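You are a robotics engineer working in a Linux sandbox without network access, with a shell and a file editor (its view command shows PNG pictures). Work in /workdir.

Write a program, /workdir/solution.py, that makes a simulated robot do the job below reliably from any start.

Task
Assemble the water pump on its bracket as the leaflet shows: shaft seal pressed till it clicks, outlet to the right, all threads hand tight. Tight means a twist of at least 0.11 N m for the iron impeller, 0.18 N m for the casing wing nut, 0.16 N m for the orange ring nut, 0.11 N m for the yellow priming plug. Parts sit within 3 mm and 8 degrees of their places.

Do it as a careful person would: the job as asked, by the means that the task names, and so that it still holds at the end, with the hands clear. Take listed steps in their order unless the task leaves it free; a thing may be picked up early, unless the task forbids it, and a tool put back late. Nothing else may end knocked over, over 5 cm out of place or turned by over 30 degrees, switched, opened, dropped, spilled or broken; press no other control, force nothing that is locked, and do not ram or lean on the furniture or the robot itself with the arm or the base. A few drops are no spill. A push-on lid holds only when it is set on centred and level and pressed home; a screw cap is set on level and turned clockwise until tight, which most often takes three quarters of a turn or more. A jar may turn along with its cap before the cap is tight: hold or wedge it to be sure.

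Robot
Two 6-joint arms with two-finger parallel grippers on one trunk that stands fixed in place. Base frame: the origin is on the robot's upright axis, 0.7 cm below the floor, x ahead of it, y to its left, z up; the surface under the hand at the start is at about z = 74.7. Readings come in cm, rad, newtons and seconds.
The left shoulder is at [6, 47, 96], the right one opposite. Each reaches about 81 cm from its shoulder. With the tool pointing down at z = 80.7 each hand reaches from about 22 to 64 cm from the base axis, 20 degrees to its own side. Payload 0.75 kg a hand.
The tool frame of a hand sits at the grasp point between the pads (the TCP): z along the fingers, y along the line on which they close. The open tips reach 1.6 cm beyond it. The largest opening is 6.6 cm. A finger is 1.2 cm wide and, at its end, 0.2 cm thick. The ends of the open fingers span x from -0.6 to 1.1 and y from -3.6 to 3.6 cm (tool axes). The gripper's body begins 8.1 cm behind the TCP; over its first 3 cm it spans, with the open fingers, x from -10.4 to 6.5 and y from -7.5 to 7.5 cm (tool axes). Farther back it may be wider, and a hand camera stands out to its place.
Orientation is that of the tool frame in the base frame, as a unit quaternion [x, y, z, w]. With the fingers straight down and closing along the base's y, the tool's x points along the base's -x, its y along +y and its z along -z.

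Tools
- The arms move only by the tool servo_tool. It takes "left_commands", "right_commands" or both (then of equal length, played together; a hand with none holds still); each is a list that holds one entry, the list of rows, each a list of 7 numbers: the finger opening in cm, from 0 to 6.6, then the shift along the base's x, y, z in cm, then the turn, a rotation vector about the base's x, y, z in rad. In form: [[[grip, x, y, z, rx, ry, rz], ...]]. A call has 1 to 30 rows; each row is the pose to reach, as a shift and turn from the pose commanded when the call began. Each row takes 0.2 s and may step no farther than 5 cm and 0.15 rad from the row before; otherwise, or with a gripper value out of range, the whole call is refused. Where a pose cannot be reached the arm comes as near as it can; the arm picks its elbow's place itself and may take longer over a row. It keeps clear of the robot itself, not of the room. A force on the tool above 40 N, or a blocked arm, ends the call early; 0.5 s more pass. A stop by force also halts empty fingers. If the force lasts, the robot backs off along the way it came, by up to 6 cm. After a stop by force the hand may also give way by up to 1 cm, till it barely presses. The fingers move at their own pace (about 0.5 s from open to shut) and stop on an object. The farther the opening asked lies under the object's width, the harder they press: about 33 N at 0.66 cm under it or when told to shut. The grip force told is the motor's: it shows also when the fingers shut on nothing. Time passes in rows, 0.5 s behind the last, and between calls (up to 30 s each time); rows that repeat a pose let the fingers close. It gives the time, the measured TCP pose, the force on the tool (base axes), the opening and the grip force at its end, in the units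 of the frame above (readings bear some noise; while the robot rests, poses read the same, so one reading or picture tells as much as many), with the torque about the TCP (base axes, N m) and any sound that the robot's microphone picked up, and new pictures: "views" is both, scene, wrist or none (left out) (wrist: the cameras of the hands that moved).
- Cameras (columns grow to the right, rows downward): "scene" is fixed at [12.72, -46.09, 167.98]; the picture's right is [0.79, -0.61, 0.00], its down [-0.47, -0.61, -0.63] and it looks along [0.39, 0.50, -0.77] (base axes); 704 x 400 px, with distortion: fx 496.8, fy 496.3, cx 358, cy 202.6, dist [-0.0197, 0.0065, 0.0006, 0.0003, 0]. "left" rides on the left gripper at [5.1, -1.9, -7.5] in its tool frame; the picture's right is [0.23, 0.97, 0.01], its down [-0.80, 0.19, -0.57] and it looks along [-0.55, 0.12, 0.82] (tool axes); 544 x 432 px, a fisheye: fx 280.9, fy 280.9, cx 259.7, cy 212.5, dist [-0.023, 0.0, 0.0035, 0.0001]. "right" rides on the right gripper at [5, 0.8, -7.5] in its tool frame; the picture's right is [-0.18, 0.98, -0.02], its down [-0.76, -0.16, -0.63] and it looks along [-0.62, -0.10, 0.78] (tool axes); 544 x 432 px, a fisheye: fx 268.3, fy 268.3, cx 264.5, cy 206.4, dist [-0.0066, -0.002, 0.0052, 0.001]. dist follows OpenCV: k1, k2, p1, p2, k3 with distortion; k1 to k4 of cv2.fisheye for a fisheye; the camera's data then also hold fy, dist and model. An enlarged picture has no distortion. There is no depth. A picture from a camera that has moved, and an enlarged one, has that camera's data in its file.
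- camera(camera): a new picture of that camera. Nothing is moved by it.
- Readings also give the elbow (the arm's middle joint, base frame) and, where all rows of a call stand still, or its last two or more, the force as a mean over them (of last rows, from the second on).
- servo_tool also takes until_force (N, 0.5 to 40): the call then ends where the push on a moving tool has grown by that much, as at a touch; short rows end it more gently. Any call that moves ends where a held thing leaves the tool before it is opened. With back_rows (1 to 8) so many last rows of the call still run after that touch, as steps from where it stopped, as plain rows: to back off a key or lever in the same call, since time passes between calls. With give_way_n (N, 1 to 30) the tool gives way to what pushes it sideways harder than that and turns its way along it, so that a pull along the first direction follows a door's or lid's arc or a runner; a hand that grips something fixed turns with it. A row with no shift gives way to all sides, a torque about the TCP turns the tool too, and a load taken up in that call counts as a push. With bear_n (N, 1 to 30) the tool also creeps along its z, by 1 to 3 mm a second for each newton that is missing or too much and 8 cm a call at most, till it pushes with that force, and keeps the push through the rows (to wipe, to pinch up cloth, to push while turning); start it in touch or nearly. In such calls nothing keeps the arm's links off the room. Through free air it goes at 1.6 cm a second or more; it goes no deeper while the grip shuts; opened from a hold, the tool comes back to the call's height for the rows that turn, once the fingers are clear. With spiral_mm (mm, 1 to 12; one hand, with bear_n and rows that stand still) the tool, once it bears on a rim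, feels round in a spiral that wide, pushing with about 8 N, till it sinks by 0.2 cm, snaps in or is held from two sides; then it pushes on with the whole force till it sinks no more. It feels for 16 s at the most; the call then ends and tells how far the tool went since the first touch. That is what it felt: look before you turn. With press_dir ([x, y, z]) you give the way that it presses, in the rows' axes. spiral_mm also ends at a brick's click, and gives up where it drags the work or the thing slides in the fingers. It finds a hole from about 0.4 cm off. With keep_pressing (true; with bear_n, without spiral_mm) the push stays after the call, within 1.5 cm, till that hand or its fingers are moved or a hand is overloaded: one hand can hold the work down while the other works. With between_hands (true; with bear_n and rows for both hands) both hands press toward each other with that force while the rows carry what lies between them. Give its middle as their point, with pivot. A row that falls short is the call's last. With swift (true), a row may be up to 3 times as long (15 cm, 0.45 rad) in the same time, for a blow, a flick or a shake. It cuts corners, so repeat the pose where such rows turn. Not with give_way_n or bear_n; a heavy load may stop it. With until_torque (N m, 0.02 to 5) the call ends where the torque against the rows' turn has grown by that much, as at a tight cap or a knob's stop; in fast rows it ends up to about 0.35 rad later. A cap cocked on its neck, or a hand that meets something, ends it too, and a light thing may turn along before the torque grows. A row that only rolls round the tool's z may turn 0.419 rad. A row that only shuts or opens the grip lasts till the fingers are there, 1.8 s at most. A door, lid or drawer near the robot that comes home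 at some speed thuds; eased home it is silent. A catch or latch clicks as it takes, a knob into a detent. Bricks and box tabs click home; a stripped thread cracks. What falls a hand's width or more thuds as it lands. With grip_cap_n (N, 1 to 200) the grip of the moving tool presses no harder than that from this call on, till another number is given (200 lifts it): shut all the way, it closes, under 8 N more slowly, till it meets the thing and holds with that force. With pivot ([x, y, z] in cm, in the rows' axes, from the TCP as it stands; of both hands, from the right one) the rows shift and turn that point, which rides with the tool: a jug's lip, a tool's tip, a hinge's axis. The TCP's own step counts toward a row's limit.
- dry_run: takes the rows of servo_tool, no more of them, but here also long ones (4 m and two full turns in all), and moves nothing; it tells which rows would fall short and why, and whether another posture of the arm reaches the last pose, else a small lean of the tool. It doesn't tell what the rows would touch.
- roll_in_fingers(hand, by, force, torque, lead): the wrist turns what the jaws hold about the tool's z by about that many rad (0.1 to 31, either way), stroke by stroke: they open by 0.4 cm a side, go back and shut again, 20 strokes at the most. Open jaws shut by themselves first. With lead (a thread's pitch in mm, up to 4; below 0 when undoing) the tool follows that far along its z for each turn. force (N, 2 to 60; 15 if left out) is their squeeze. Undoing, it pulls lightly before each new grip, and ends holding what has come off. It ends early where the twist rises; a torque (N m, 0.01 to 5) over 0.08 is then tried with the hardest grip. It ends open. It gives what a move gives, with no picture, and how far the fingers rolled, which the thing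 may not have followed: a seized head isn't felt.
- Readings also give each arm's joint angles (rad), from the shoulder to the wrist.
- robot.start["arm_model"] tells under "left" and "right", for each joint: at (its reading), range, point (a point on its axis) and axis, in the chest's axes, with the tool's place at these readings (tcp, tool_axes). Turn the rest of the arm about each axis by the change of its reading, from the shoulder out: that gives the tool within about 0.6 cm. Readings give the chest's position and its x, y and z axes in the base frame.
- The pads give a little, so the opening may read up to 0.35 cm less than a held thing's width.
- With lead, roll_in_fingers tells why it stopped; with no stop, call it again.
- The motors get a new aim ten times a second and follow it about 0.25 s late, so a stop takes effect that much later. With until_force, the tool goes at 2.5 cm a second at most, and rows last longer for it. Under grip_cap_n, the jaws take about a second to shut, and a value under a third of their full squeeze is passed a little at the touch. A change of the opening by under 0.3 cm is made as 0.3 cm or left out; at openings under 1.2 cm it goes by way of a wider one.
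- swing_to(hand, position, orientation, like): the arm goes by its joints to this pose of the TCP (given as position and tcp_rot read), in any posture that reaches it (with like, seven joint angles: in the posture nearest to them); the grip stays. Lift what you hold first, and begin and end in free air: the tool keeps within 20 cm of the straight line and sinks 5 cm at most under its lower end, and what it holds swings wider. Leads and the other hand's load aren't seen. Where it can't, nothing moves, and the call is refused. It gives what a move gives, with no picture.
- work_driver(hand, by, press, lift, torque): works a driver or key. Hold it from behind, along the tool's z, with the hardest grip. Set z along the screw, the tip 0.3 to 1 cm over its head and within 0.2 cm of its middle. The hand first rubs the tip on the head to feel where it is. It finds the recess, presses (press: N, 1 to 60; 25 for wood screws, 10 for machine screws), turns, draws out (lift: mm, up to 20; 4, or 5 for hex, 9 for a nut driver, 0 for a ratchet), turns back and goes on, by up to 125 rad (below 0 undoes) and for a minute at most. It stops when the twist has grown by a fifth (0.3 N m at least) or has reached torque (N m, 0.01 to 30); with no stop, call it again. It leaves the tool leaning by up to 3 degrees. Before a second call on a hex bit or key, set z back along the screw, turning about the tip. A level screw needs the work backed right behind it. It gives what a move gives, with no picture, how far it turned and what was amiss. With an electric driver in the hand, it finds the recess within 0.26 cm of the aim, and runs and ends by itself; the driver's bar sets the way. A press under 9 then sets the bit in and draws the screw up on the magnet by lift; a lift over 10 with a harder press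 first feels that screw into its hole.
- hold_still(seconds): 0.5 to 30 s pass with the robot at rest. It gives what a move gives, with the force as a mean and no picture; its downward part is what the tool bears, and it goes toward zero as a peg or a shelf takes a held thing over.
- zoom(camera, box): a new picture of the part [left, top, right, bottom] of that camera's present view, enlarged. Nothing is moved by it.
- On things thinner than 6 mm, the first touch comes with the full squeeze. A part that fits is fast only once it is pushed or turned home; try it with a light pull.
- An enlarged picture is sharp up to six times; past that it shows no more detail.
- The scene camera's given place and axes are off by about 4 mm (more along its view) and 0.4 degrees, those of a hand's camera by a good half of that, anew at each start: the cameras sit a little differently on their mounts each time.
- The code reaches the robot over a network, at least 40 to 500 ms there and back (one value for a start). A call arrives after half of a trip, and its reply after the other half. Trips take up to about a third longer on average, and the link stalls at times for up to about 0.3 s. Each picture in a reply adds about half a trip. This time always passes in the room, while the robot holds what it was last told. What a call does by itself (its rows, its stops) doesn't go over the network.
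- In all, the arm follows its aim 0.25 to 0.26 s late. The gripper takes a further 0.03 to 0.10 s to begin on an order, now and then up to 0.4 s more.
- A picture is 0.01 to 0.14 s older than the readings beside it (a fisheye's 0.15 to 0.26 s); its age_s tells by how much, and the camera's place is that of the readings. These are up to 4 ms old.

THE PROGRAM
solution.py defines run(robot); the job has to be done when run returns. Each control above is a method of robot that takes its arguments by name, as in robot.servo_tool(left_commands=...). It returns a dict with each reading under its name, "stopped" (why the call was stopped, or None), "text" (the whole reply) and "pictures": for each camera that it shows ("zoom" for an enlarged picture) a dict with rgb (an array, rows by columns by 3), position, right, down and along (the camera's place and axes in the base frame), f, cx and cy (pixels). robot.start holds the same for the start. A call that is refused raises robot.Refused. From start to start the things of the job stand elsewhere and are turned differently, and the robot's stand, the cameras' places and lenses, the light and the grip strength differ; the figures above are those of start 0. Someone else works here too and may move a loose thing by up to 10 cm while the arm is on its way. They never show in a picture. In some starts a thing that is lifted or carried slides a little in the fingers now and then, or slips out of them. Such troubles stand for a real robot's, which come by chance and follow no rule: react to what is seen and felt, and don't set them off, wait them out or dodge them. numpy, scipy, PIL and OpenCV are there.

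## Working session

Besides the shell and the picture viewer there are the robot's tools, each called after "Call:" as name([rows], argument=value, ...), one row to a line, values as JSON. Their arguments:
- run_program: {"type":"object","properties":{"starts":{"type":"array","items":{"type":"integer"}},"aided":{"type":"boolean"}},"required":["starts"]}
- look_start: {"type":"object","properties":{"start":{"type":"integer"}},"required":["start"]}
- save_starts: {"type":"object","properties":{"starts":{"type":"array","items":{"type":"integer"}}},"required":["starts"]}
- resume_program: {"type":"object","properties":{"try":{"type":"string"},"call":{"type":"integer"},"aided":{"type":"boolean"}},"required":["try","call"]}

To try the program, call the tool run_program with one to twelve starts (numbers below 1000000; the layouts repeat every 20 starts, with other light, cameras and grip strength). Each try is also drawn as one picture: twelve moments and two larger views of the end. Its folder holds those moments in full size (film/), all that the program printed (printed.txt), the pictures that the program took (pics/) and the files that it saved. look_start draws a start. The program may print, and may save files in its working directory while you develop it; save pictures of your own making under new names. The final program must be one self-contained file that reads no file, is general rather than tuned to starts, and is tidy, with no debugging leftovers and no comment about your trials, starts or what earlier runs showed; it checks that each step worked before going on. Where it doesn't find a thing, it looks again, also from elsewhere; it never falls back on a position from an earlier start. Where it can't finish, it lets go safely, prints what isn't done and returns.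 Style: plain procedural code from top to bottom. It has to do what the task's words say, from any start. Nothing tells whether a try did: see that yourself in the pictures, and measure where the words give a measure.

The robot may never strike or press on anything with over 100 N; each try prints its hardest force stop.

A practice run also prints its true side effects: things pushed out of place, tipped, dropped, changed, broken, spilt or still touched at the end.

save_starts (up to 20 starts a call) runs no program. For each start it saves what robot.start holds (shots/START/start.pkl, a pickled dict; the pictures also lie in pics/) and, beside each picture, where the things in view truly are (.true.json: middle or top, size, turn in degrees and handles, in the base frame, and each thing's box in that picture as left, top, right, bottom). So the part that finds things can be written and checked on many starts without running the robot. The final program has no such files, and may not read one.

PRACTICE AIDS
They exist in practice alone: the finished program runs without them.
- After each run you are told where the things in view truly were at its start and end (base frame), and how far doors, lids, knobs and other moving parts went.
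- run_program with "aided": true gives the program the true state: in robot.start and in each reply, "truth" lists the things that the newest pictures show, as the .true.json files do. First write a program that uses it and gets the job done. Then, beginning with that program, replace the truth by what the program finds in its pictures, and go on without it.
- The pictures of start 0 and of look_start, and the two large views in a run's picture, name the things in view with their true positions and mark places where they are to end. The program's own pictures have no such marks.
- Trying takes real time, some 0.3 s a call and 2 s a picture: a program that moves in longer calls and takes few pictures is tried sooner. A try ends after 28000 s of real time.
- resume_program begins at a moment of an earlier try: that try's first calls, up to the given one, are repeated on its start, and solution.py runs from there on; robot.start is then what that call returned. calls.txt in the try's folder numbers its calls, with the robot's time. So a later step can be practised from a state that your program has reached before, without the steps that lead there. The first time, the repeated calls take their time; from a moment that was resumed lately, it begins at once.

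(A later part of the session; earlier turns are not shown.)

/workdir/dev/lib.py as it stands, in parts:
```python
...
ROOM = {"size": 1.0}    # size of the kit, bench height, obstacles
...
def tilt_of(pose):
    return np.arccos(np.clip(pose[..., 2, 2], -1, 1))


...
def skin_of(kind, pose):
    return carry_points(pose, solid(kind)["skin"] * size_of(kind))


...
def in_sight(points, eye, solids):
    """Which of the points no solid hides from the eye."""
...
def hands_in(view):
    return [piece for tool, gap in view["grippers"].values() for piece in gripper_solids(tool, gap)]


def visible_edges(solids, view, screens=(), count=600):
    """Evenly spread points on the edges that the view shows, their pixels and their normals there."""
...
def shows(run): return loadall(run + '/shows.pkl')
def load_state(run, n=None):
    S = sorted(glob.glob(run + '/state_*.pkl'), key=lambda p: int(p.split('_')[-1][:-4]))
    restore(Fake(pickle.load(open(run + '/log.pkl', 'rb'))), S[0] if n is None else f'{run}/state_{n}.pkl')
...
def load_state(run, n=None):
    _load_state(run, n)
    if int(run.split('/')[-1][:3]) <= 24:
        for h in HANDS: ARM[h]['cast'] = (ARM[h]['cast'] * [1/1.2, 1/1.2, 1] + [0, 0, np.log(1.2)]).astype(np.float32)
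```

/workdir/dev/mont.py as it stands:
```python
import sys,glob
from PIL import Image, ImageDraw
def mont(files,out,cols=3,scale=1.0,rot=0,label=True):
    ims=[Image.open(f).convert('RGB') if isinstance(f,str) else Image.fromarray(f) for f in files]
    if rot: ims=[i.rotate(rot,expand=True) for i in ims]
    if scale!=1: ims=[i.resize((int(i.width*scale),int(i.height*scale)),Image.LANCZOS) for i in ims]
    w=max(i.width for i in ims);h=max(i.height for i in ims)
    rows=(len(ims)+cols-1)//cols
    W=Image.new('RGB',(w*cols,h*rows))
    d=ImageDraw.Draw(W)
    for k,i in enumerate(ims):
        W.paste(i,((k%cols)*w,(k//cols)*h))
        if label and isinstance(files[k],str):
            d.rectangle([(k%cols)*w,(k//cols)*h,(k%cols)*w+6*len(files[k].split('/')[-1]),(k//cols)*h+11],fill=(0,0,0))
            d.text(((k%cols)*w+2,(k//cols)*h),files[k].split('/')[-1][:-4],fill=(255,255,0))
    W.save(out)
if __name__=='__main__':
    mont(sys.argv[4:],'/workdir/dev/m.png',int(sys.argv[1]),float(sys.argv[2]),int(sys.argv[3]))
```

```bash
cd /workdir/dev; cat offline.py; cat lg; ls ../runs | tail -25; for s in 260 261 262 264 265 267 268 269 273 277; do echo == $s; awk '/STATE/{p=($0~/washer mount/)} p' ../runs/029_start$s/out.txt | grep -E "at grip|gap|aligned|wiggle|down|SEATED|SETBACK|watch" | cut -c1-170 | head -40; done
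```

```text
import glob, json
sys.path.insert(0, '/workdir/dev')
from mont import mont
def unpack(v): return dict(v, rgb=cv2.imdecode(v['jpg'], 1))
def readlog(run):
    f = open(run + '/log.pkl', 'rb'); out = []
    while True:
        try: out.append(pickle.load(f))
        except Exception: return out
class Fake:
    def __init__(s, start): s.start = start
def truth_of(k):
    d = {}
    for c in ('scene', 'left', 'right'):
        for t in json.load(open(f'/workdir/shots/{k%20}/pics/000_{c}.true.json'))['things']: d[(t['name'], tuple(t['centre']))] = t
    return list(d.values())
def load_survey(k, n='010'):
    run=f'/workdir/runs/{n}_start{k}'; L=readlog(run); begin(Fake(L[0])); V=[unpack(v) for v in pickle.load(open(run+'/views.pkl','rb'))][:24]
    A,X,P,z=pickle.load(open(run+'/cal.pkl','rb')); [ARM[h].update(A[h]) for h in HANDS]; ROOM.update(bench=z,size=1.0,spots=X); BODY.clear()
    for v,(p,g,c) in zip(V,P): v.update(pose=p,grippers=g,clear=c)
    return V
STARTS=[0,101,102,103,106,108,111,113,115,116,118,119]
def plot(series, size=(480,360), title=''):
    im=np.full((size[1],size[0],3),255,np.uint8); P=np.vstack([np.c_[x,y] for x,y in series]); lo,hi=P.min(0),P.max(0)+1e-9
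    for n,(x,y) in enumerate(series):
        p=((np.c_[x,y]-lo)/(hi-lo)*[size[0]-20,-(size[1]-40)]+[10,size[1]-15]).astype(np.int32); c=[(0,0,200),(200,0,0),(0,150,0),(0,0,0)][n%4]
        cv2.polylines(im,[p],False,c,1,cv2.LINE_AA)
        for q in p: cv2.circle(im,tuple(map(int,q)),2,c,-1)
    cv2.putText(im,f'{title} x {lo[0]:.2f}..{hi[0]:.2f} y {lo[1]:.2f}..{hi[1]:.2f}',(5,14),0,.45,(0,0,0),1,cv2.LINE_AA); return im
def rundir(r): return sorted(glob.glob(f'/workdir/runs/{r}'))[-1]
def loadall(p):
    f = open(p, 'rb'); out = []
    while True:
        try: out.append(pickle.load(f))
        except Exception: return out
@cache
def picmap(run):
    ns = [x[0] for x in readlog(run)[1:] if x[3]['pictures']]
    files = sorted(glob.glob(run + '/pics/*.png'), key=lambda p: int(p.split('/')[-1].split('_')[0]))
    return dict(zip(ns, files[-len(ns):]))
def with_rgb(run, v):
    return dict(v, rgb=cv2.imread(picmap(run)[v['n']])[..., ::-1].copy())
def shows(run): return loadall(run + '/shows.pkl')
def load_state(run, n=None):
    S = sorted(glob.glob(run + '/state_*.pkl'), key=lambda p: int(p.split('_')[-1][:-4]))
    restore(Fake(pickle.load(open(run + '/log.pkl', 'rb'))), S[0] if n is None else f'{run}/state_{n}.pkl')
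def tune(kind, make, x0, items, steps=(0.08, 0.04, 0.02), spread=(.02, .02, .02, .1, .1, .02)):
    """items: (view, pose, screens, size). coordinate search on the shape's numbers"""
    def score(x):
        SHAPES[kind] = make(*x); solid.cache_clear(); s = []
        for v, p, scr, ROOM['size'] in items: s.append(fit([(kind, p)], [dict(v, grippers={})], spread, scr, (4, 2, 1.5))[1])
        return np.mean(s)
    for v, *_ in items: softened(v)
    x = np.array(x0, float); best = score(x); print('from', best)
    for st in steps:
        for _ in range(2):
            for i in range(len(x)):
                for sg in (1, -1):
                    y = x.copy(); y[i] += sg * st; s = score(y)
                    if s > best: x, best = y, s; break
    print(kind, x.round(3).tolist(), best); return x
def fake_layout(k, plug_dir=0.0):
    begin(Fake(pickle.load(open(f'/workdir/shots/{k}/start.pkl', 'rb')))); BODY.clear(); T = truth_of(k); n = 0
    ROOM.update(size=1.0, bench=np.percentile([t['foot_top_z'][0] for t in T if 'foot_top_z' in t], 25), obstacles=KDTree(np.zeros((1, 3))))
    for t in T:
        kind = KINDS.get(t['name']); yaw = np.radians(t.get('yaw', 0) + 90)
        if 'spanner' in t['name']: ROOM['obstacles'] = KDTree(np.array(t['centre']) + np.column_stack(combinations([-1.5, 0, 1.5], [-1.5, 0, 1.5], np.arange(-4, 4.6))))
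        if not kind: continue
        R = spin(2, plug_dir) @ spin(1, QUARTER) if kind == 'plug' else spin(2, yaw)
        pose = frame(shift=t['centre']) @ R @ frame(shift=-(solid(kind)['low'] + solid(kind)['high']) / 2)
        n += kind == 'wing nut'
        BODY[kind + f' {n}' * (kind == 'wing nut')] = dict(kind=kind, pose=pose, hand=None, mounted=False)
        if kind == 'gasket':
            BODY['bracket'] = dict(kind='bracket', hand=None, mounted=True, pose=frame(UP * yaw, [*t['centre'][:2], ROOM['bench'] + 3.25]) @ frame(shift=[-9.2, 19.6, 0]))
def views_from(run, a=0, b=10**9, count=30):
    start, *L = readlog(run); V = []; LINK['readings'] = start
    for n, name, args, r in L:
        if 'left_position' in r: LINK['readings'] = r
        if name == 'camera' and a <= n <= b and len(V) < count:
            DEV['n'] = n; V.append(with_rgb(run, as_view(args['camera'], r['pictures'][args['camera']])))
    return V
def truth_at(run, n=0):
    start, *L = readlog(run)
    return start['truth'] if n == 0 and start.get('truth') else truth_of(int(run.split('start')[-1]))
_load_state = load_state
def load_state(run, n=None):
    _load_state(run, n)
    if int(run.split('/')[-1][:3]) <= 24:
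        for h in HANDS: ARM[h]['cast'] = (ARM[h]['cast'] * [1/1.2, 1/1.2, 1] + [0, 0, np.log(1.2)]).astype(np.float32)
#!/usr/bin/env python3
"""lg RUNGLOB [regex] [a-b] [width]"""
import sys, re, glob
pat = sys.argv[2] if sys.argv[2:] and sys.argv[2] else 'SETBACK|SEATED|plan |!!|Error'
lo, hi = map(int, sys.argv[3].split('-')) if sys.argv[3:] and sys.argv[3] else (0, 10**9)
for run in sorted(glob.glob('/workdir/runs/' + sys.argv[1].replace(':', '_start'))):
    out, last = [], None
    for l in open(run + '/out.txt'):
        m = re.match(r'\[(\d+) c\d+\] (.*)', l); n, t = (int(m[1]), m[2]) if m else (n, l.strip())
        if not lo <= n <= hi or not re.search(pat, t): continue
        for a, b in [(r'array|np\.\w+64|checks.*|stopped in row \d+ |\(the readings.*|; the commanded.*|out of reach, approached as far as the arm can: row \d+ ', ''), ('the force on the tool passed its limit at', 'F'), (r' +', ' '), (r'\[ ', '['), (r'-?0\.(?=[ \]])', '0'), (r'(?<!\d)0\.', '.')]: t = re.sub(a, b, t)
        if t[:2] == '!!' and last == t[:16]: continue
        last = t[:16]; out.append(f'{n} {t}'[:int(sys.argv[4]) if sys.argv[4:] else 150])
    if out: print('==', run.split('/')[-1]); print('\n'.join(out))
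027_start234
027_start235
027_start236
027_start238
027_start239
028_start243
028_start246
028_start248
028_start251
028_start252
028_start254
028_start255
028_start256
028_start258
028_start259
029_start260
029_start261
029_start262
029_start264
029_start265
029_start267
029_start268
029_start269
029_start273
029_start277
== 260
[1733 c166] at grip [0.08 0.49 0.98] 8.40
[1734 c166] gap 1.92 2.15 33.00
[1736 c166] watch [-0.9 -0.1  0.3 -1.2 -0.2 -0.4] 0.07 -0.08
[1738 c166] watch [ 0.1  0.  -0.  -0.  -0.   0. ] 0.02 sway [-0.4 -0.5 -0.5] off [-1.2  0.9 -0.2 -4.3 -3.1 10.8]
[1744 c166] watch [-0.1  0.1  0.   0.1  0.  -0.1] -0.01 sway [ 0.4 -0.4  0. ] off [-0.   0.2  0.  -0.6 -0.1  4. ]
[1745 c166] aligned [ 0.4 -0.1 -1.9]
[1748 c166] down [ 0.1 -0.3 -2.4] [-4.0, -3.4, 8.1] ([49.6, -4.1, 82.6], -28.0, 0)
[1749 c166] watch [ 0.  -0.1 -0.  -0.  -0.   0.1] -0.01 sway [ 0.2 -0.5  0.1] off [0.1 0.  0.  0.1 0.4 2.2]
[1752 c167] SEATED washer [0.1 0.3 0.  0.3 0.5 2. ] ([49.6, -4.1, 82.5], -28.0, 0)
== 261
[2297 c343] at grip [-0.62  0.93  0.55] 7.70
[2298 c343] gap 2.09 2.19 32.90
[2300 c343] watch [-0.3 -0.7  0.2 -1.1 -1.3 -0.1] 0.13 0.00
[2302 c343] watch [ 0.  0. -0.  0. -0. -0.] 0.07 sway [-0.5 -0.6 -0.4] off [-0.4  0.5  0.1 -2.2 -0.6 13.6]
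[2308 c344] watch [ 0.   0.1 -0.   0.   0.  -0.1] 0.08 sway [ 0.3  0.1 -0.6] off [-0.4  0.3  0.1 -1.3 -1.3  2.9]
[2316 c344] aligned [-0.6  0.6 -2.4]
[2319 c344] down [ 1.9 -1.5 -0.1] [-2.6, -3.1, -0.9] ([50.9, 3.2, 81.7], -165.0, 6)
[2320 c344] SETBACK the washer is not seen in the fingers 
[2369 c360] at grip [2.61 3.34 2.93] 4.20
[2370 c360] gap 1.95 2.19 32.90
[2372 c360] watch [-0.2 -2.8  0.1  0.4 -4.9  0.7] 0.06 -0.07
[2374 c360] watch [ 0.   0.  -0.   0.  -0.  -0.1] 0.05 sway [ 0.3 -0.3  0.1] off [-0.1 -0.1 -0.   0.3  1.4 16. ]
[2377 c360] watch [ 0.   0.1 -0.   0.1 -0.  -0.2] 0.04 sway [ 0.  -0.1  0.2] off [0.4 0.1 0.1 0.9 1.7 4.1]
[2385 c360] aligned [ 0.7  0.2 -2.5]
[2388 c360] wiggle 0.00 [-0.68  0.97 -3.53] [-0.85 -0.19 -3.33] 9.00
[2388 c360] down [-0.8 -0.2 -3.3] [3.2, -2.9, 9.0] ([49.8, 1.8, 82.1], -164.0, 0)
[2389 c360] watch [-0.  -0.   0.   0.   0.  -0.1] 0.03 sway [ 0.1 -0.3  0.1] off [-0.2  0.1  0.3  0.7  0.4  3.4]
[2394 c361] watch [-0. -0.  0. -0.  0.  0.] 0.03 sway [ 0.2 -0.5  0.5] off [-0.4 -0.2  0.1 -0.3 -0.8  6.8]
[2396 c361] aligned [ 0.2  0.3 -2.4]
[2411 c361] wiggle 0.00 [-0.76  0.38 -3.4 ] [-0.01 -0.31 -3.31] 4.30
[2411 c361] down [-0.  -0.3 -3.3] [0.6, 0.2, 4.3] ([49.7, 1.7, 82.1], -164.0, 2)
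[2412 c361] watch [ 0.1  0.1 -0.  -0.  -0.   0. ] 0.07 sway [ 0.3 -0.2  0. ] off [-1.7 -1.5  0.1 -0.2  0.   3.5]
[2424 c361] watch [-0.  -0.1  0.  -0.   0.   0. ] 0.05 sway [-0.  -0.1  0.2] off [-1.3 -1.4  0.1 -0.3  0.   5.7]
[2424 c361] aligned [ 0.3 -0.  -2.4]
[2428 c361] wiggle 0.00 [-0.65  1.06 -3.59] [-0.54  0.73 -3.63] 3.70
[2428 c361] down [-0.5  0.7 -3.6] [-7.9, 7.0, 3.7] ([49.8, 1.6, 82.1], -164.0, 3)
[2429 c361] watch [-0.  0.  0.  0. -0. -0.] 0.04 sway [-0.1 -0.1  0. ] off [-2.1 -1.9 -0.3  0.6 -0.6  3.5]
[2431 c362] watch [-0. -0.  0. -0. -0.  0.] 0.03 sway [ 0.2 -0.2  0.1] off [ 0.2  0.2  0.2  0.9 -0.5  3.6]
[2439 c362] aligned [-1.6  0.5 -6.2]
[2453 c362] wiggle 0.00 [-0.88  0.23 -3.21] [ 0.31 -2.31 -3.4 ] 11.20
[2453 c362] down [ 0.3 -2.3 -3.4] [8.2, -6.8, 11.2] ([49.7, 1.9, 82.1], -164.0, 1)
[2454 c362] watch [ 0.1  0.  -0.  -0.  -0.   0.1] 0.03 sway [ 0.5 -0.3 -0.2] off [ 0.4  0.5  0.1 -0.6  2.4  3.6]
[2456 c362] watch [-0.1 -0.   0.  -0.   0.   0. ] 0.04 sway [ 0.1 -0.3  0.4] off [ 0.8  0.7 -0.2 -1.5  3.1  6.2]
[2464 c362] aligned [ 1.3 -0.8 -1.8]
[2484 c362] wiggle 0.00 [-0.41  0.84 -3.53] [ 0.91 -2.23 -3.44] 5.90
[2484 c362] down [ 0.9 -2.2 -3.4] [-3.1, 1.8, 5.9] ([49.6, 1.9, 82.1], -164.0, 2)
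[2485 c362] watch [ 0.   0.  -0.   0.1 -0.  -0.1] 0.07 sway [ 0.3 -0.  -0. ] off [-1.6 -1.5  0.  -1.4  2.   3.7]
[2497 c363] watch [-0.  -0.1  0.  -0.   0.   0.1] 0.05 sway [-0.1 -0.1  0.3] off [-1.4 -1.5  0.2  0.3  0.4  6.3]
[2505 c363] aligned [-0.1  0.7 -3.4]
[2511 c363] wiggle 0.00 [-1.14  0.1  -3.72] [-1.17  0.3  -3.74] 4.70
== 262
[1589 c177] at grip [1.49 0.66 1.49] 17.20
[1590 c177] gap 2.08 2.17 33.30
[1592 c177] watch [-2.2 -0.3  0.  -0.9 -2.5 -1.8] 0.08 0.01
[1594 c177] watch [-0.  -0.1  0.   0.   0.  -0.1] 0.06 sway [ 0.6 -0.5  0.7] off [-0.4  0.1  0.1  0.7 -1.1 16.1]
[1597 c177] watch [ 0.  -0.   0.  -0.  -0.   0.1] 0.04 sway [ 0.4 -0.4  0.3] off [ 0.4  0.   0.1 -0.8  0.8  5.2]
[1605 c177] aligned [-0.2 -0.4 -1.4]
[1610 c178] down [-0.4 -0.5 -2.2] [0.8, 1.0, 8.9] ([50.6, -14.7, 81.7], -153.0, 0)
[1611 c178] watch [ 0.   0.1 -0.  -0.  -0.   0.1] 0.05 sway [ 0.4 -0.6  0.2] off [ 0.1  0.2 -0.1  0.3  0.6  2.3]
[1614 c178] SEATED washer [-0.   0.2 -0.   0.2  0.5  1. ] ([50.6, -14.7, 81.5], -153.0, 0)
== 264
[1547 c179] at grip [ 1.36  0.76 -0.15] 16.40
[1548 c179] gap 2.02 2.25 32.90
[1550 c179] watch [ 0.3 -0.  -0.  -1.6 -3.1 -1.1] 0.02 -0.08
[1552 c180] watch [-0.2  0.2  0.   0.1  0.  -0.2] -0.01 sway [-0.5  0.   0. ] off [-0.3  0.6  0.3 -1.7 -0.4 13.3]
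[1556 c180] watch [ 0.  -0.2 -0.  -0.1 -0.   0.1] 0.00 sway [-0.9 -0.6 -0. ] off [ 0.  -0.  -0.2  0.5  0.4  4.3]
[1564 c180] aligned [ 0.1  0.7 -2. ]
[1570 c180] down [-1.1 -1.  -1.4] [15.9, 12.5, 8.0] ([51.0, -11.6, 81.8], -85.0, 0)
[1571 c180] watch [-0.2  0.   0.   0.   0.  -0.1] -0.01 sway [-0.8 -0.4  0.1] off [ 0.3 -0.   0.   1.   0.8  1.3]
[1574 c180] SEATED washer [-0.1  0.2  0.   0.8  0.7  1.9] ([51.0, -11.6, 81.7], -85.0, 0)
== 265
[1265 c151] at grip [-0.84  0.9   1.05] 7.90
[1266 c151] gap 1.89 2.12 33.40
[1268 c151] watch [ 0.6  0.4 -0.   0.7 -2.8 -1.1] -0.02 -0.08
[1270 c151] watch [-0.1 -0.2 -0.  -0.  -0.   0. ] 0.01 sway [-0.3 -0.9  0. ] off [-0.2  0.4  0.1 -3.8  0.7 14.6]
[1273 c151] watch [ 0.1 -0.4 -0.  -0.1 -0.   0.2] 0.02 sway [-0.5 -1.3 -0.1] off [ 0.5 -0.1  0.   0.7  0.4  4.1]
[1281 c151] aligned [ 0.5 -2.9 -3.3]
[1285 c152] down [-0.5 -1.2 -2.4] [-5.4, -2.6, 7.9] ([49.5, -14.3, 81.1], -47.0, 0)
[1286 c152] watch [-0.   0.1  0.   0.   0.  -0. ] 0.01 sway [-0.4 -1.1  0.2] off [-0.  -0.2  0.3  0.5  1.   2.2]
[1289 c152] SEATED washer [0.1 0.1 0.  0.4 0.4 2.1] ([49.5, -14.3, 80.9], -47.0, 0)
== 267
[1554 c192] at grip [-1.99 -0.26  0.37] 8.50
[1555 c192] gap 1.92 2.10 32.50
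[1557 c192] watch [-0.3 -0.3  0.  -0.   0.7 -0.4] 0.00 -0.07
[1559 c192] watch [-0.3  0.2  0.   0.2  0.1 -0.3] -0.04 sway [-1.  -0.   0.7] off [-0.3  0.4  0.1  0.5 -2.  13.7]
[1563 c193] watch [ 0.2 -0.2 -0.  -0.1 -0.1  0.2] -0.07 sway [-1.4 -0.4 -0.3] off [-0.  -0.2 -0.3  0.3  0.8  4.4]
[1564 c193] aligned [ 0.2 -0.1 -3. ]
[1569 c193] down [-0.8 -1.3 -1.3] [9.2, 8.8, 11.0] ([47.5, -6.3, 81.1], -73.0, 0)
[1570 c193] watch [-0.3 -0.4  0.  -1.8  0.1  0.1] -0.07 sway [-0.5 -0.1 -0.7] off [ 0.6 -0.4 -0.   1.4  2.1  1.7]
[1577 c194] watch [-0.  0.  0. -0. -0.  0.] -0.03 sway [-0.9  0.8 -0.4] off [ 0.8 -0.5 -0.2 -0.5 -2.6  3.4]
[1578 c194] aligned [-0.2  0.2 -2. ]
[1593 c194] down [-1.  -0.9 -1.6] [11.8, 11.9, 7.8] ([47.4, -6.4, 81.1], -73.0, 2)
[1594 c194] watch [-0.2  1.2  0.   0.1  0.  -0.1] -0.04 sway [-0.7 -0.1 -0.5] off [ 1.7 -1.3  0.3  0.7  1.7  1.7]
[1602 c194] watch [ 0.  -0.1 -0.  -0.1 -0.   0.1] -0.04 sway [-1.  -0.2 -0.3] off [ 1.1 -1.  -0.   0.1  0.   2.8]
[1602 c194] aligned [-0.1 -0.  -1.2]
[1613 c194] down [-0.2 -0.8 -1.4] [10.1, 9.2, 7.8] ([47.3, -6.5, 81.1], -74.0, 1)
[1614 c194] watch [-0.3  1.3  0.   0.1  0.1 -0.2] -0.04 sway [-0.2  0.4 -0.4] off [ 1.1 -0.6  0.1 -0.8  0.2  1.6]
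[1617 c194] SEATED washer [-0.   0.   0.  -0.4  0.3  2. ] ([47.3, -6.5, 81.1], -74.0, 0)
== 268
[1732 c166] at grip [-0.1   1.05  1.9 ] 3.10
[1733 c166] gap 2.11 2.21 33.10
[1735 c166] watch [ 0.3 -0.7 -0.1 -0.6 -3.   0.6] 0.08 -0.05
[1737 c166] watch [ 0.1 -0.1 -0.   0.   0.  -0.1] -0.00 sway [-0.4 -0.9  0.2] off [-0.3  0.2  0.2 -1.   0.8 13.2]
[1743 c166] watch [-0.1  0.1  0.   0.1  0.  -0.2] 0.01 sway [-0.5 -0.8  0. ] off [-0.1  0.5  0.  -0.6 -0.1  3.7]
[1751 c166] aligned [-0.3  0.9 -1.8]
[1756 c166] down [-2.  -0.5 -1.7] [9.4, 8.0, 10.2] ([51.9, -6.9, 82.5], -95.0, 0)
[1757 c166] watch [-0.  0.  0.  0.  0. -0.] 0.02 sway [-0.5 -1.  -0. ] off [ 0.3  0.1 -0.2  1.9  0.8  1.8]
[1763 c166] watch [ 0.1 -0.  -0.  -0.  -0.   0. ] 0.01 sway [-0.7 -1.   0. ] off [ 0.7 -0.8  0.1  0.9  0.   5.3]
[1771 c167] aligned [-0.3  0.7 -1.6]
[1787 c167] down [-1.   0.2 -1.9] [11.0, 9.3, 7.6] ([51.8, -7.0, 82.5], -94.0, 2)
[1788 c167] watch [-0.1 -0.   0.   0.  -0.  -0. ] 0.01 sway [ 0.6 -0.6 -0.5] off [ 1.9 -1.9  0.1 -0.3 -0.5  2.3]
[1791 c167] SEATED washer [-0.2 -0.2  0.  -0.8  0.3  1.4] ([51.7, -6.9, 82.4], -96.0, 0)
== 269
[1575 c176] at grip [-1.01  1.27  0.3 ] 7.90
[1576 c176] gap 1.99 2.13 33.00
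[1578 c176] watch [-0.3 -0.2  0.  -0.  -0.7  0.2] 0.02 -0.05
[1580 c176] watch [-0.1 -0.   0.  -0.  -0.   0.1] 0.02 sway [-1.  -0.4  0.1] off [-0.6  1.1  0.3 -1.5  0.4 11.9]
[1588 c176] watch [ 0.  -0.1 -0.  -0.1 -0.   0.1] 0.01 sway [ 0.1 -0.1 -0.2] off [ 0.8 -0.7  0.1 -1.9 -0.4  3.1]
[1591 c176] aligned [-0.3 -0.3 -1.6]
[1610 c176] down [-0.2 -0.6 -0.8] [9.3, 10.1, 7.6] ([49.9, -10.2, 82.2], -92.0, 0)
[1611 c177] watch [ 0.2  2.6 -0.   0.2  0.1 -0.3] 0.01 sway [-0.5 -0.1 -0. ] off [ 0.3 -0.   0.3  0.6  0.5  0.8]
[1614 c177] SEATED washer [-0.2 -0.3  0.   0.1  0.1  1.4] ([49.9, -10.2, 82.2], -92.0, 0)
== 273
== 277
[1923 c189] at grip [-0.51 -0.15  0.3 ] 11.40
[1924 c189] gap 2.02 2.13 29.80
[1926 c189] watch [ 1.  -0.3 -0.2 -0.5  0.4 -0.9] 0.02 -0.03
[1928 c189] watch [-0.   0.1  0.   0.   0.  -0. ] -0.02 sway [-1.2 -0.3  0.4] off [-0.4  0.8 -0.1 -0.3 -0.7 12.1]
[1935 c189] watch [-0.   0.1  0.   0.   0.  -0. ] -0.04 sway [-1.1 -0.5 -0.1] off [ 0.2 -0.5 -0.1 -0.3 -0.1  4.3]
[1936 c189] aligned [ 0.3  0.  -1.5]
[1952 c189] down [-0.9  0.1 -1.6] [6.9, 2.5, 8.1] ([51.8, -8.9, 82.5], -57.0, 3)
[1953 c189] watch [-0.  0.  0.  0.  0. -0.] -0.03 sway [-0.2  0.3 -0.6] off [ 1.5 -2.5 -0.1 -0.  -0.8  1.8]
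[1956 c190] SEATED washer [ 0.   0.   0.  -0.9 -0.   2. ] ([51.7, -8.8, 82.4], -57.0, 0)
```

```bash
cd /workdir/dev; ./lg 029:277 'STATE|plan|watch|down|SETBACK|SEATED|inspect|aligned' 290-520 160 | head -70; cat t_ins2.py sh.py
```

```text
== 029_start277
290 down [.2 -.3 .7] [1.1, .7, 4.3] ([52.5, -2.7, 78.5], -127.0, 1)
291 watch [.2 .3 -.1 .1 .1 -.1] -.08 sway [-.2 .3 0 ] off [.1 .1 .1 -.6 .2 1.4]
295 SEATED seal [-.5 .8 0 -.4 -.2 -.1] ([52.4, -2.7, 78.3], -127.0, 0)
295 STATE shim mount
295 plan shim .00 ('right', True, ([23., 23.]), (2.2)) 1.71 
315 watch [0 -.2 0 .2 1.9 .2] .15 -.01
317 watch [-.1 .1 0 0 -.1 .2] .15 sway [-.1 .4 -.2] off [-.2 .3 -.2 -.4 -1. 26.1]
319 watch [0 0 0 .1 0 -.2] .15 sway [0 .5 -.4] off [-.7 1. -.1 -1.8 -2.3 16.6]
322 aligned [-.1 .3 -2.4]
333 down [-.5 -.4 .1] [1.0, .6, 5.3] ([52.5, -2.7, 79.0], -39.0, 0)
334 watch [4.6 32. -1.9 -12.5 .1 -4.2] -.28 .04
334 SETBACK the shim is not seen in the fingers 
350 inspect shim [30.5 -4.32 .03] tilt .10 .14
350 STATE shim mount
350 plan shim .00 ('right', True, ([23., 23.]), (2.2)) 1.95 
377 watch [-.1 -.1 .1 0 .8 -.1] .17 -.00
379 watch [0 .1 0 0 0 0 ] .14 sway [.2 .3 0 ] off [-.1 .4 0 1.1 -1.1 29.6]
382 watch [0 -.2 0 0 0 -.1] .15 sway [-.4 .2 -.4] off [.1 -.1 .1 0 -.2 13.8]
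390 aligned [.5 1.5 -1.2]
403 down [-.1 -.2 -.3] [-5.1, -3.5, 6.9] ([52.5, -2.7, 79.0], 81.0, 1)
404 watch [3.5 32. -1.5 -12.2 .4 -5.1] -.29 .03
404 SETBACK the shim is not seen in the fingers 
419 inspect shim [30.62 -4.45 .03] tilt .22 .12
419 STATE shim mount
419 plan shim .00 ('right', True, ([23., 23.]), (2.2)) 1.95 
437 watch [.6 -.5 -.2 -1.2 -2.6 .8] .17 -.02
438 SETBACK the right arm has not got to its goal: (right hand): the held thing left the tool
443 inspect shim [30.43 -3.67 8.72] tilt 5.76 -.43
446 inspect shim [30.24 -4.41 8.72] tilt 24.06 -.51
446 STATE shim find_again
469 inspect shim [31.15 -3.87 .04] tilt .26 .14
469 STATE shim mount
469 plan shim .00 ('right', True, ([23., 23.]), (2.2)) 1.99 
483 watch [0 0 0 -.1 .2 0 ] .14 -.01
484 SETBACK the right arm has not got to its goal: (right hand): the held thing left the tool
489 inspect shim [46.86 -2.55 10.09] tilt 7.70 -.56
492 inspect shim [46.57 -2.22 10.21] tilt 22.51 -.55
492 STATE shim find_again
515 inspect shim [43.87 -2.24 0 ] tilt .20 .14
515 STATE shim mount
515 plan shim .00 ('right', True, ([23., 23.]), (2.2)) 2.03 
import re,glob,sys
num=lambda s:[float(x) for x in re.findall(r'-?\d+\.?\d*',s)]
for run in sorted(sum((glob.glob(f'/workdir/runs/{r}_start*') for r in sys.argv[2:]),[])):
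    L=[re.match(r'\[(\d+) c\d+\] (.*)',l) for l in open(run+'/out.txt')]; L=[(int(m[1]),m[2]) for m in L if m]+[(0,'STATE end')]
    cur=None
    for i,(n,t) in enumerate(L):
        if t.startswith('STATE'):
            if cur and len(cur)>2: print(*cur)
            cur=[run.split('start')[-1],f'{n} {t[6:].replace("wing nut ","w").replace(" mount","")}'] if re.search(sys.argv[1],t) else None; tw=0; plan=''
        if not cur: continue
        if t.startswith('plan'): plan=re.sub(r'array|np.float64|[\[\]\(\),\']|True|checks.*|ight|eft|\.(?=\D)','',t[t.find('('):]).replace('  ',' ')
        if t.startswith('gap'): cur.append('<'+plan+'g'+t.split()[1]+'>')
        if t.startswith('wiggle'): v=num(t); cur.append(f'~{v[6]-v[3]:.0f}')
        if t.startswith('down') and L[i+1][1].startswith('watch') and 'off' in L[i+1][1]:
            o=num(L[i+1][1].split('off')[1]); tl=(o[0]**2+o[1]**2)**.5; cur.append(f'h{o[5]:.0f}'+(f't{tl:.0f}' if tl>3 else ''))
        if t.startswith('aligned'): cur.append('/')
        if t.startswith('INSERTED'): cur.append('OK')
        if t.startswith('SETBACK'): cur.append('!'+t[-22:])
        if t.startswith('twist'): tw+=1
        if t.startswith('SEATED') and tw: cur.append(f'strokes {tw}')
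"""sh.py size cols RUN:START=filter ...: overlays. filter: tag substrings, a-b call range, or n,n,n"""
from lib import *
ims=[]; size=int(sys.argv[1])
for arg in sys.argv[3:]:
  runs,f=arg.split('=')
  for run in sorted(glob.glob('/workdir/runs/'+runs.replace(':','_start'))):
    last=None
    for tag,v,solids,screens,ROOM['size'] in shows(run):
        n=v['n']; label=f"{run.split('start')[-1]} {n} {tag} {solids[0][0] if solids else ''}"
        if any((int(x.split('-')[0])<=n<=int(x.split('-')[-1])) if x[0].isdigit() else x in label for x in f.split(',')):
            v=with_rgb(run,v); k=size/v['rgb'].shape[1]
            im=ims.pop() if last==n else cv2.resize(v['rgb'],None,fx=k,fy=k,interpolation=cv2.INTER_AREA)
            if solids and not os.environ.get('RAW'):
                for p in visible_edges(solids,v,screens,int(size*.7))[1]: cv2.circle(im,tuple((((p+.5)*k-.5)*16).round().astype(int)),6,(0,255,255) if last==n else (255,0,255),-1,cv2.LINE_AA,4)
            if last!=n: cv2.putText(im,label,(2,11),0,.4,(0,0,0),3); cv2.putText(im,label,(2,11),0,.4,(255,255,0),1)
            ims.append(im); last=n
print(len(ims)); mont(ims[:48],'m.png',min(len(ims),int(sys.argv[2])))
```

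```bash
cd /workdir/dev; cat > t_low.py <<'E'
from lib import *
import re
rows=[]
for run in sorted(glob.glob('/workdir/runs/02[789]_start*')):
    try: load_state(run)
    except Exception as e: continue
    like={}
    for l in open(run+'/out.txt'):
        m=re.match(r'\[(\d+) c\d+\] (inspect|sight) .* (-?\d\.\d+)$',l)
        if m: like[int(m[1])]=float(m[3])
    for tag,v,sol,scr,size in shows(run):
        if tag in('inspect','sight') and v['n'] in like and like[v['n']]>(-0.06 if tag=='inspect' else -0.15):
            k,p=sol[0]; rows.append((skin_of(k,p)[:,2].min()-ROOM['bench'],tag,k,run[-12:],v['n'],round(np.degrees(tilt_of(p))),like[v['n']]))
rows.sort()
print(len(rows))
for r in rows[:25]: print(round(r[0],2),*r[1:])
E
python3 t_low.py
```

```text
1589
-1.55 inspect plug 029_start261 184 173 0.14
-0.36 sight plug 028_start246 1896 90 0.16
-0.36 inspect plug 028_start255 2134 2 0.17
-0.35 sight plug 029_start265 1291 90 0.12
-0.35 sight seal 029_start264 195 1 0.08
-0.34 sight wing nut 027_start239 645 0 0.18
-0.34 sight plug 028_start258 1467 90 0.17
-0.32 sight plug 029_start267 1620 90 0.19
-0.3 sight wing nut 027_start239 577 100 0.21
-0.28 sight plug 029_start260 1786 90 0.19
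-0.28 sight plug 028_start256 2351 62 0.13
-0.28 sight plug 028_start258 1473 90 0.11
-0.27 sight plug 028_start256 2343 64 0.11
-0.27 inspect plug 028_start259 1588 90 0.19
-0.27 inspect plug 028_start246 181 90 0.24
-0.26 sight valve 029_start264 1765 0 0.1
-0.26 sight plug 029_start265 1299 90 0.1
-0.25 inspect plug 027_start239 181 90 0.17
-0.25 sight wing nut 029_start264 1364 1 0.18
-0.25 sight plug 028_start254 1742 90 0.11
-0.25 sight wing nut 027_start239 797 100 0.21
-0.25 inspect plug 029_start277 238 90 0.24
-0.24 sight plug 028_start243 1452 90 0.16
-0.24 sight plug 028_start259 1590 90 0.14
-0.24 sight plug 028_start254 1735 90 0.17
```

```bash
cd /workdir/dev; cat > t_vis.py <<'E'
from lib import *
import re
rows=[]
for run in sorted(glob.glob('/workdir/runs/02[789]_start*')):
    try: load_state(run)
    except Exception as e: continue
    like={}
    for l in open(run+'/out.txt'):
        m=re.match(r'\[(\d+) c\d+\] watch \[.*?\] (-?\d\.\d+)',l)
        if m: like[int(m[1])]=float(m[2])
    prev=None
    for tag,v,sol,scr,size in shows(run):
        if tag=='watch' and v['n'] in like:
            k,p=sol[0]; tool=v['grippers'][v['camera']][0]
            if prev and prev[0]==k:
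                e=tool@prev[1]; eye=v['pose'][:3,3]
                pts=skin_of(k,e)
                a=in_sight(pts,eye,[*scr,*hands_in(v)]).mean()
                n1=len(visible_edges([(k,e)],dict(v,rgb=np.zeros((int(v['cy']*2),int(v['cx']*2),3))),scr)[0])
                rows.append((a,n1,k,run[-12:],v['n'],like[v['n']]))
            prev=(k,inv(tool)@p)
        elif tag in ('inspect',): prev=None
rows.sort()
print(len(rows))
for r in rows[:40]: print(round(r[0],2),*r[1:])
print()
for r in sorted(rows,key=lambda r:r[-1])[:30]: print(round(r[0],2),*r[1:])
E
python3 t_vis.py; python3 sh.py 300 4 029:277=317-340,382-405
```

```text
1907
0.0 0 wing nut 027_start238 835 -0.5004648
0.01 0 wing nut 027_start226 525 -0.5004648
0.07 72 wing nut 027_start236 757 -0.1
0.11 116 wing nut 027_start235 555 0.03
0.13 135 wing nut 027_start231 553 0.06
0.13 144 wing nut 027_start231 546 0.1
0.13 146 wing nut 027_start231 531 0.01
0.14 68 wing nut 027_start223 660 0.1
0.14 62 wing nut 027_start223 692 0.08
0.14 63 wing nut 027_start223 678 0.15
0.14 64 wing nut 027_start223 673 0.18
0.15 136 wing nut 027_start231 565 0.07
0.15 145 wing nut 027_start231 571 0.02
0.15 158 wing nut 027_start231 577 0.07
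0.16 134 wing nut 027_start231 598 0.01
0.16 140 wing nut 027_start231 590 0.06
0.17 166 wing nut 028_start259 1166 -0.31
0.19 83 wing nut 027_start232 699 -0.03
0.19 132 wing nut 027_start231 600 -0.01
0.19 132 wing nut 027_start235 549 0.18
0.21 66 wing nut 027_start232 685 -0.02
0.22 81 wing nut 027_start232 673 -0.0
0.22 90 wing nut 027_start232 681 -0.02
0.23 93 wing nut 028_start259 1375 0.02
0.25 98 wing nut 027_start232 653 0.08
0.25 101 wing nut 027_start232 631 0.04
0.25 103 wing nut 027_start232 632 0.09
0.26 95 wing nut 027_start232 650 0.08
0.27 102 wing nut 027_start232 636 0.08
0.27 101 wing nut 027_start232 657 0.1
0.27 111 wing nut 027_start232 689 0.0
0.28 105 wing nut 027_start232 626 0.16
0.28 113 wing nut 027_start232 644 0.15
0.28 115 wing nut 027_start236 735 0.18
0.28 118 wing nut 027_start232 639 0.13
0.28 120 wing nut 027_start232 660 0.13
0.28 120 wing nut 027_start232 663 0.0
0.28 0 neck ring 029_start267 647 -0.16
0.29 113 wing nut 027_start236 740 0.01
0.31 128 wing nut 027_start232 622 0.14

0.0 0 wing nut 027_start238 835 -0.5004648
0.01 0 wing nut 027_start226 525 -0.5004648
0.73 274 washer 029_start261 2696 -0.42
0.48 167 shim 029_start277 619 -0.35
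0.75 272 seal 028_start254 263 -0.34
0.94 341 washer 028_start251 1560 -0.33
0.41 224 wing nut 027_start239 615 -0.32
0.71 258 shim 029_start277 561 -0.32
0.17 166 wing nut 028_start259 1166 -0.31
0.69 253 neck ring 028_start255 769 -0.31
0.79 298 shim 029_start277 404 -0.29
0.55 265 shim 029_start277 334 -0.28
0.76 301 shim 029_start277 615 -0.24
0.57 171 seal 029_start260 238 -0.21
0.41 194 wing nut 027_start226 632 -0.17
0.28 0 neck ring 029_start267 647 -0.16
0.7 307 neck ring 029_start277 1046 -0.16
0.86 314 neck ring 029_start262 624 -0.16
0.72 294 neck ring 028_start246 998 -0.15
0.73 299 neck ring 028_start246 991 -0.15
0.78 331 neck ring 028_start255 837 -0.15
0.87 318 neck ring 029_start262 622 -0.15
0.88 323 neck ring 029_start262 617 -0.15
0.77 327 neck ring 028_start255 851 -0.14
0.65 292 neck ring 029_start273 3185 -0.13
0.66 291 neck ring 029_start273 3181 -0.13
0.66 291 neck ring 029_start273 3177 -0.13
0.67 239 neck ring 028_start259 639 -0.13
0.67 241 neck ring 028_start259 643 -0.13
0.67 242 neck ring 028_start259 650 -0.13
5
```

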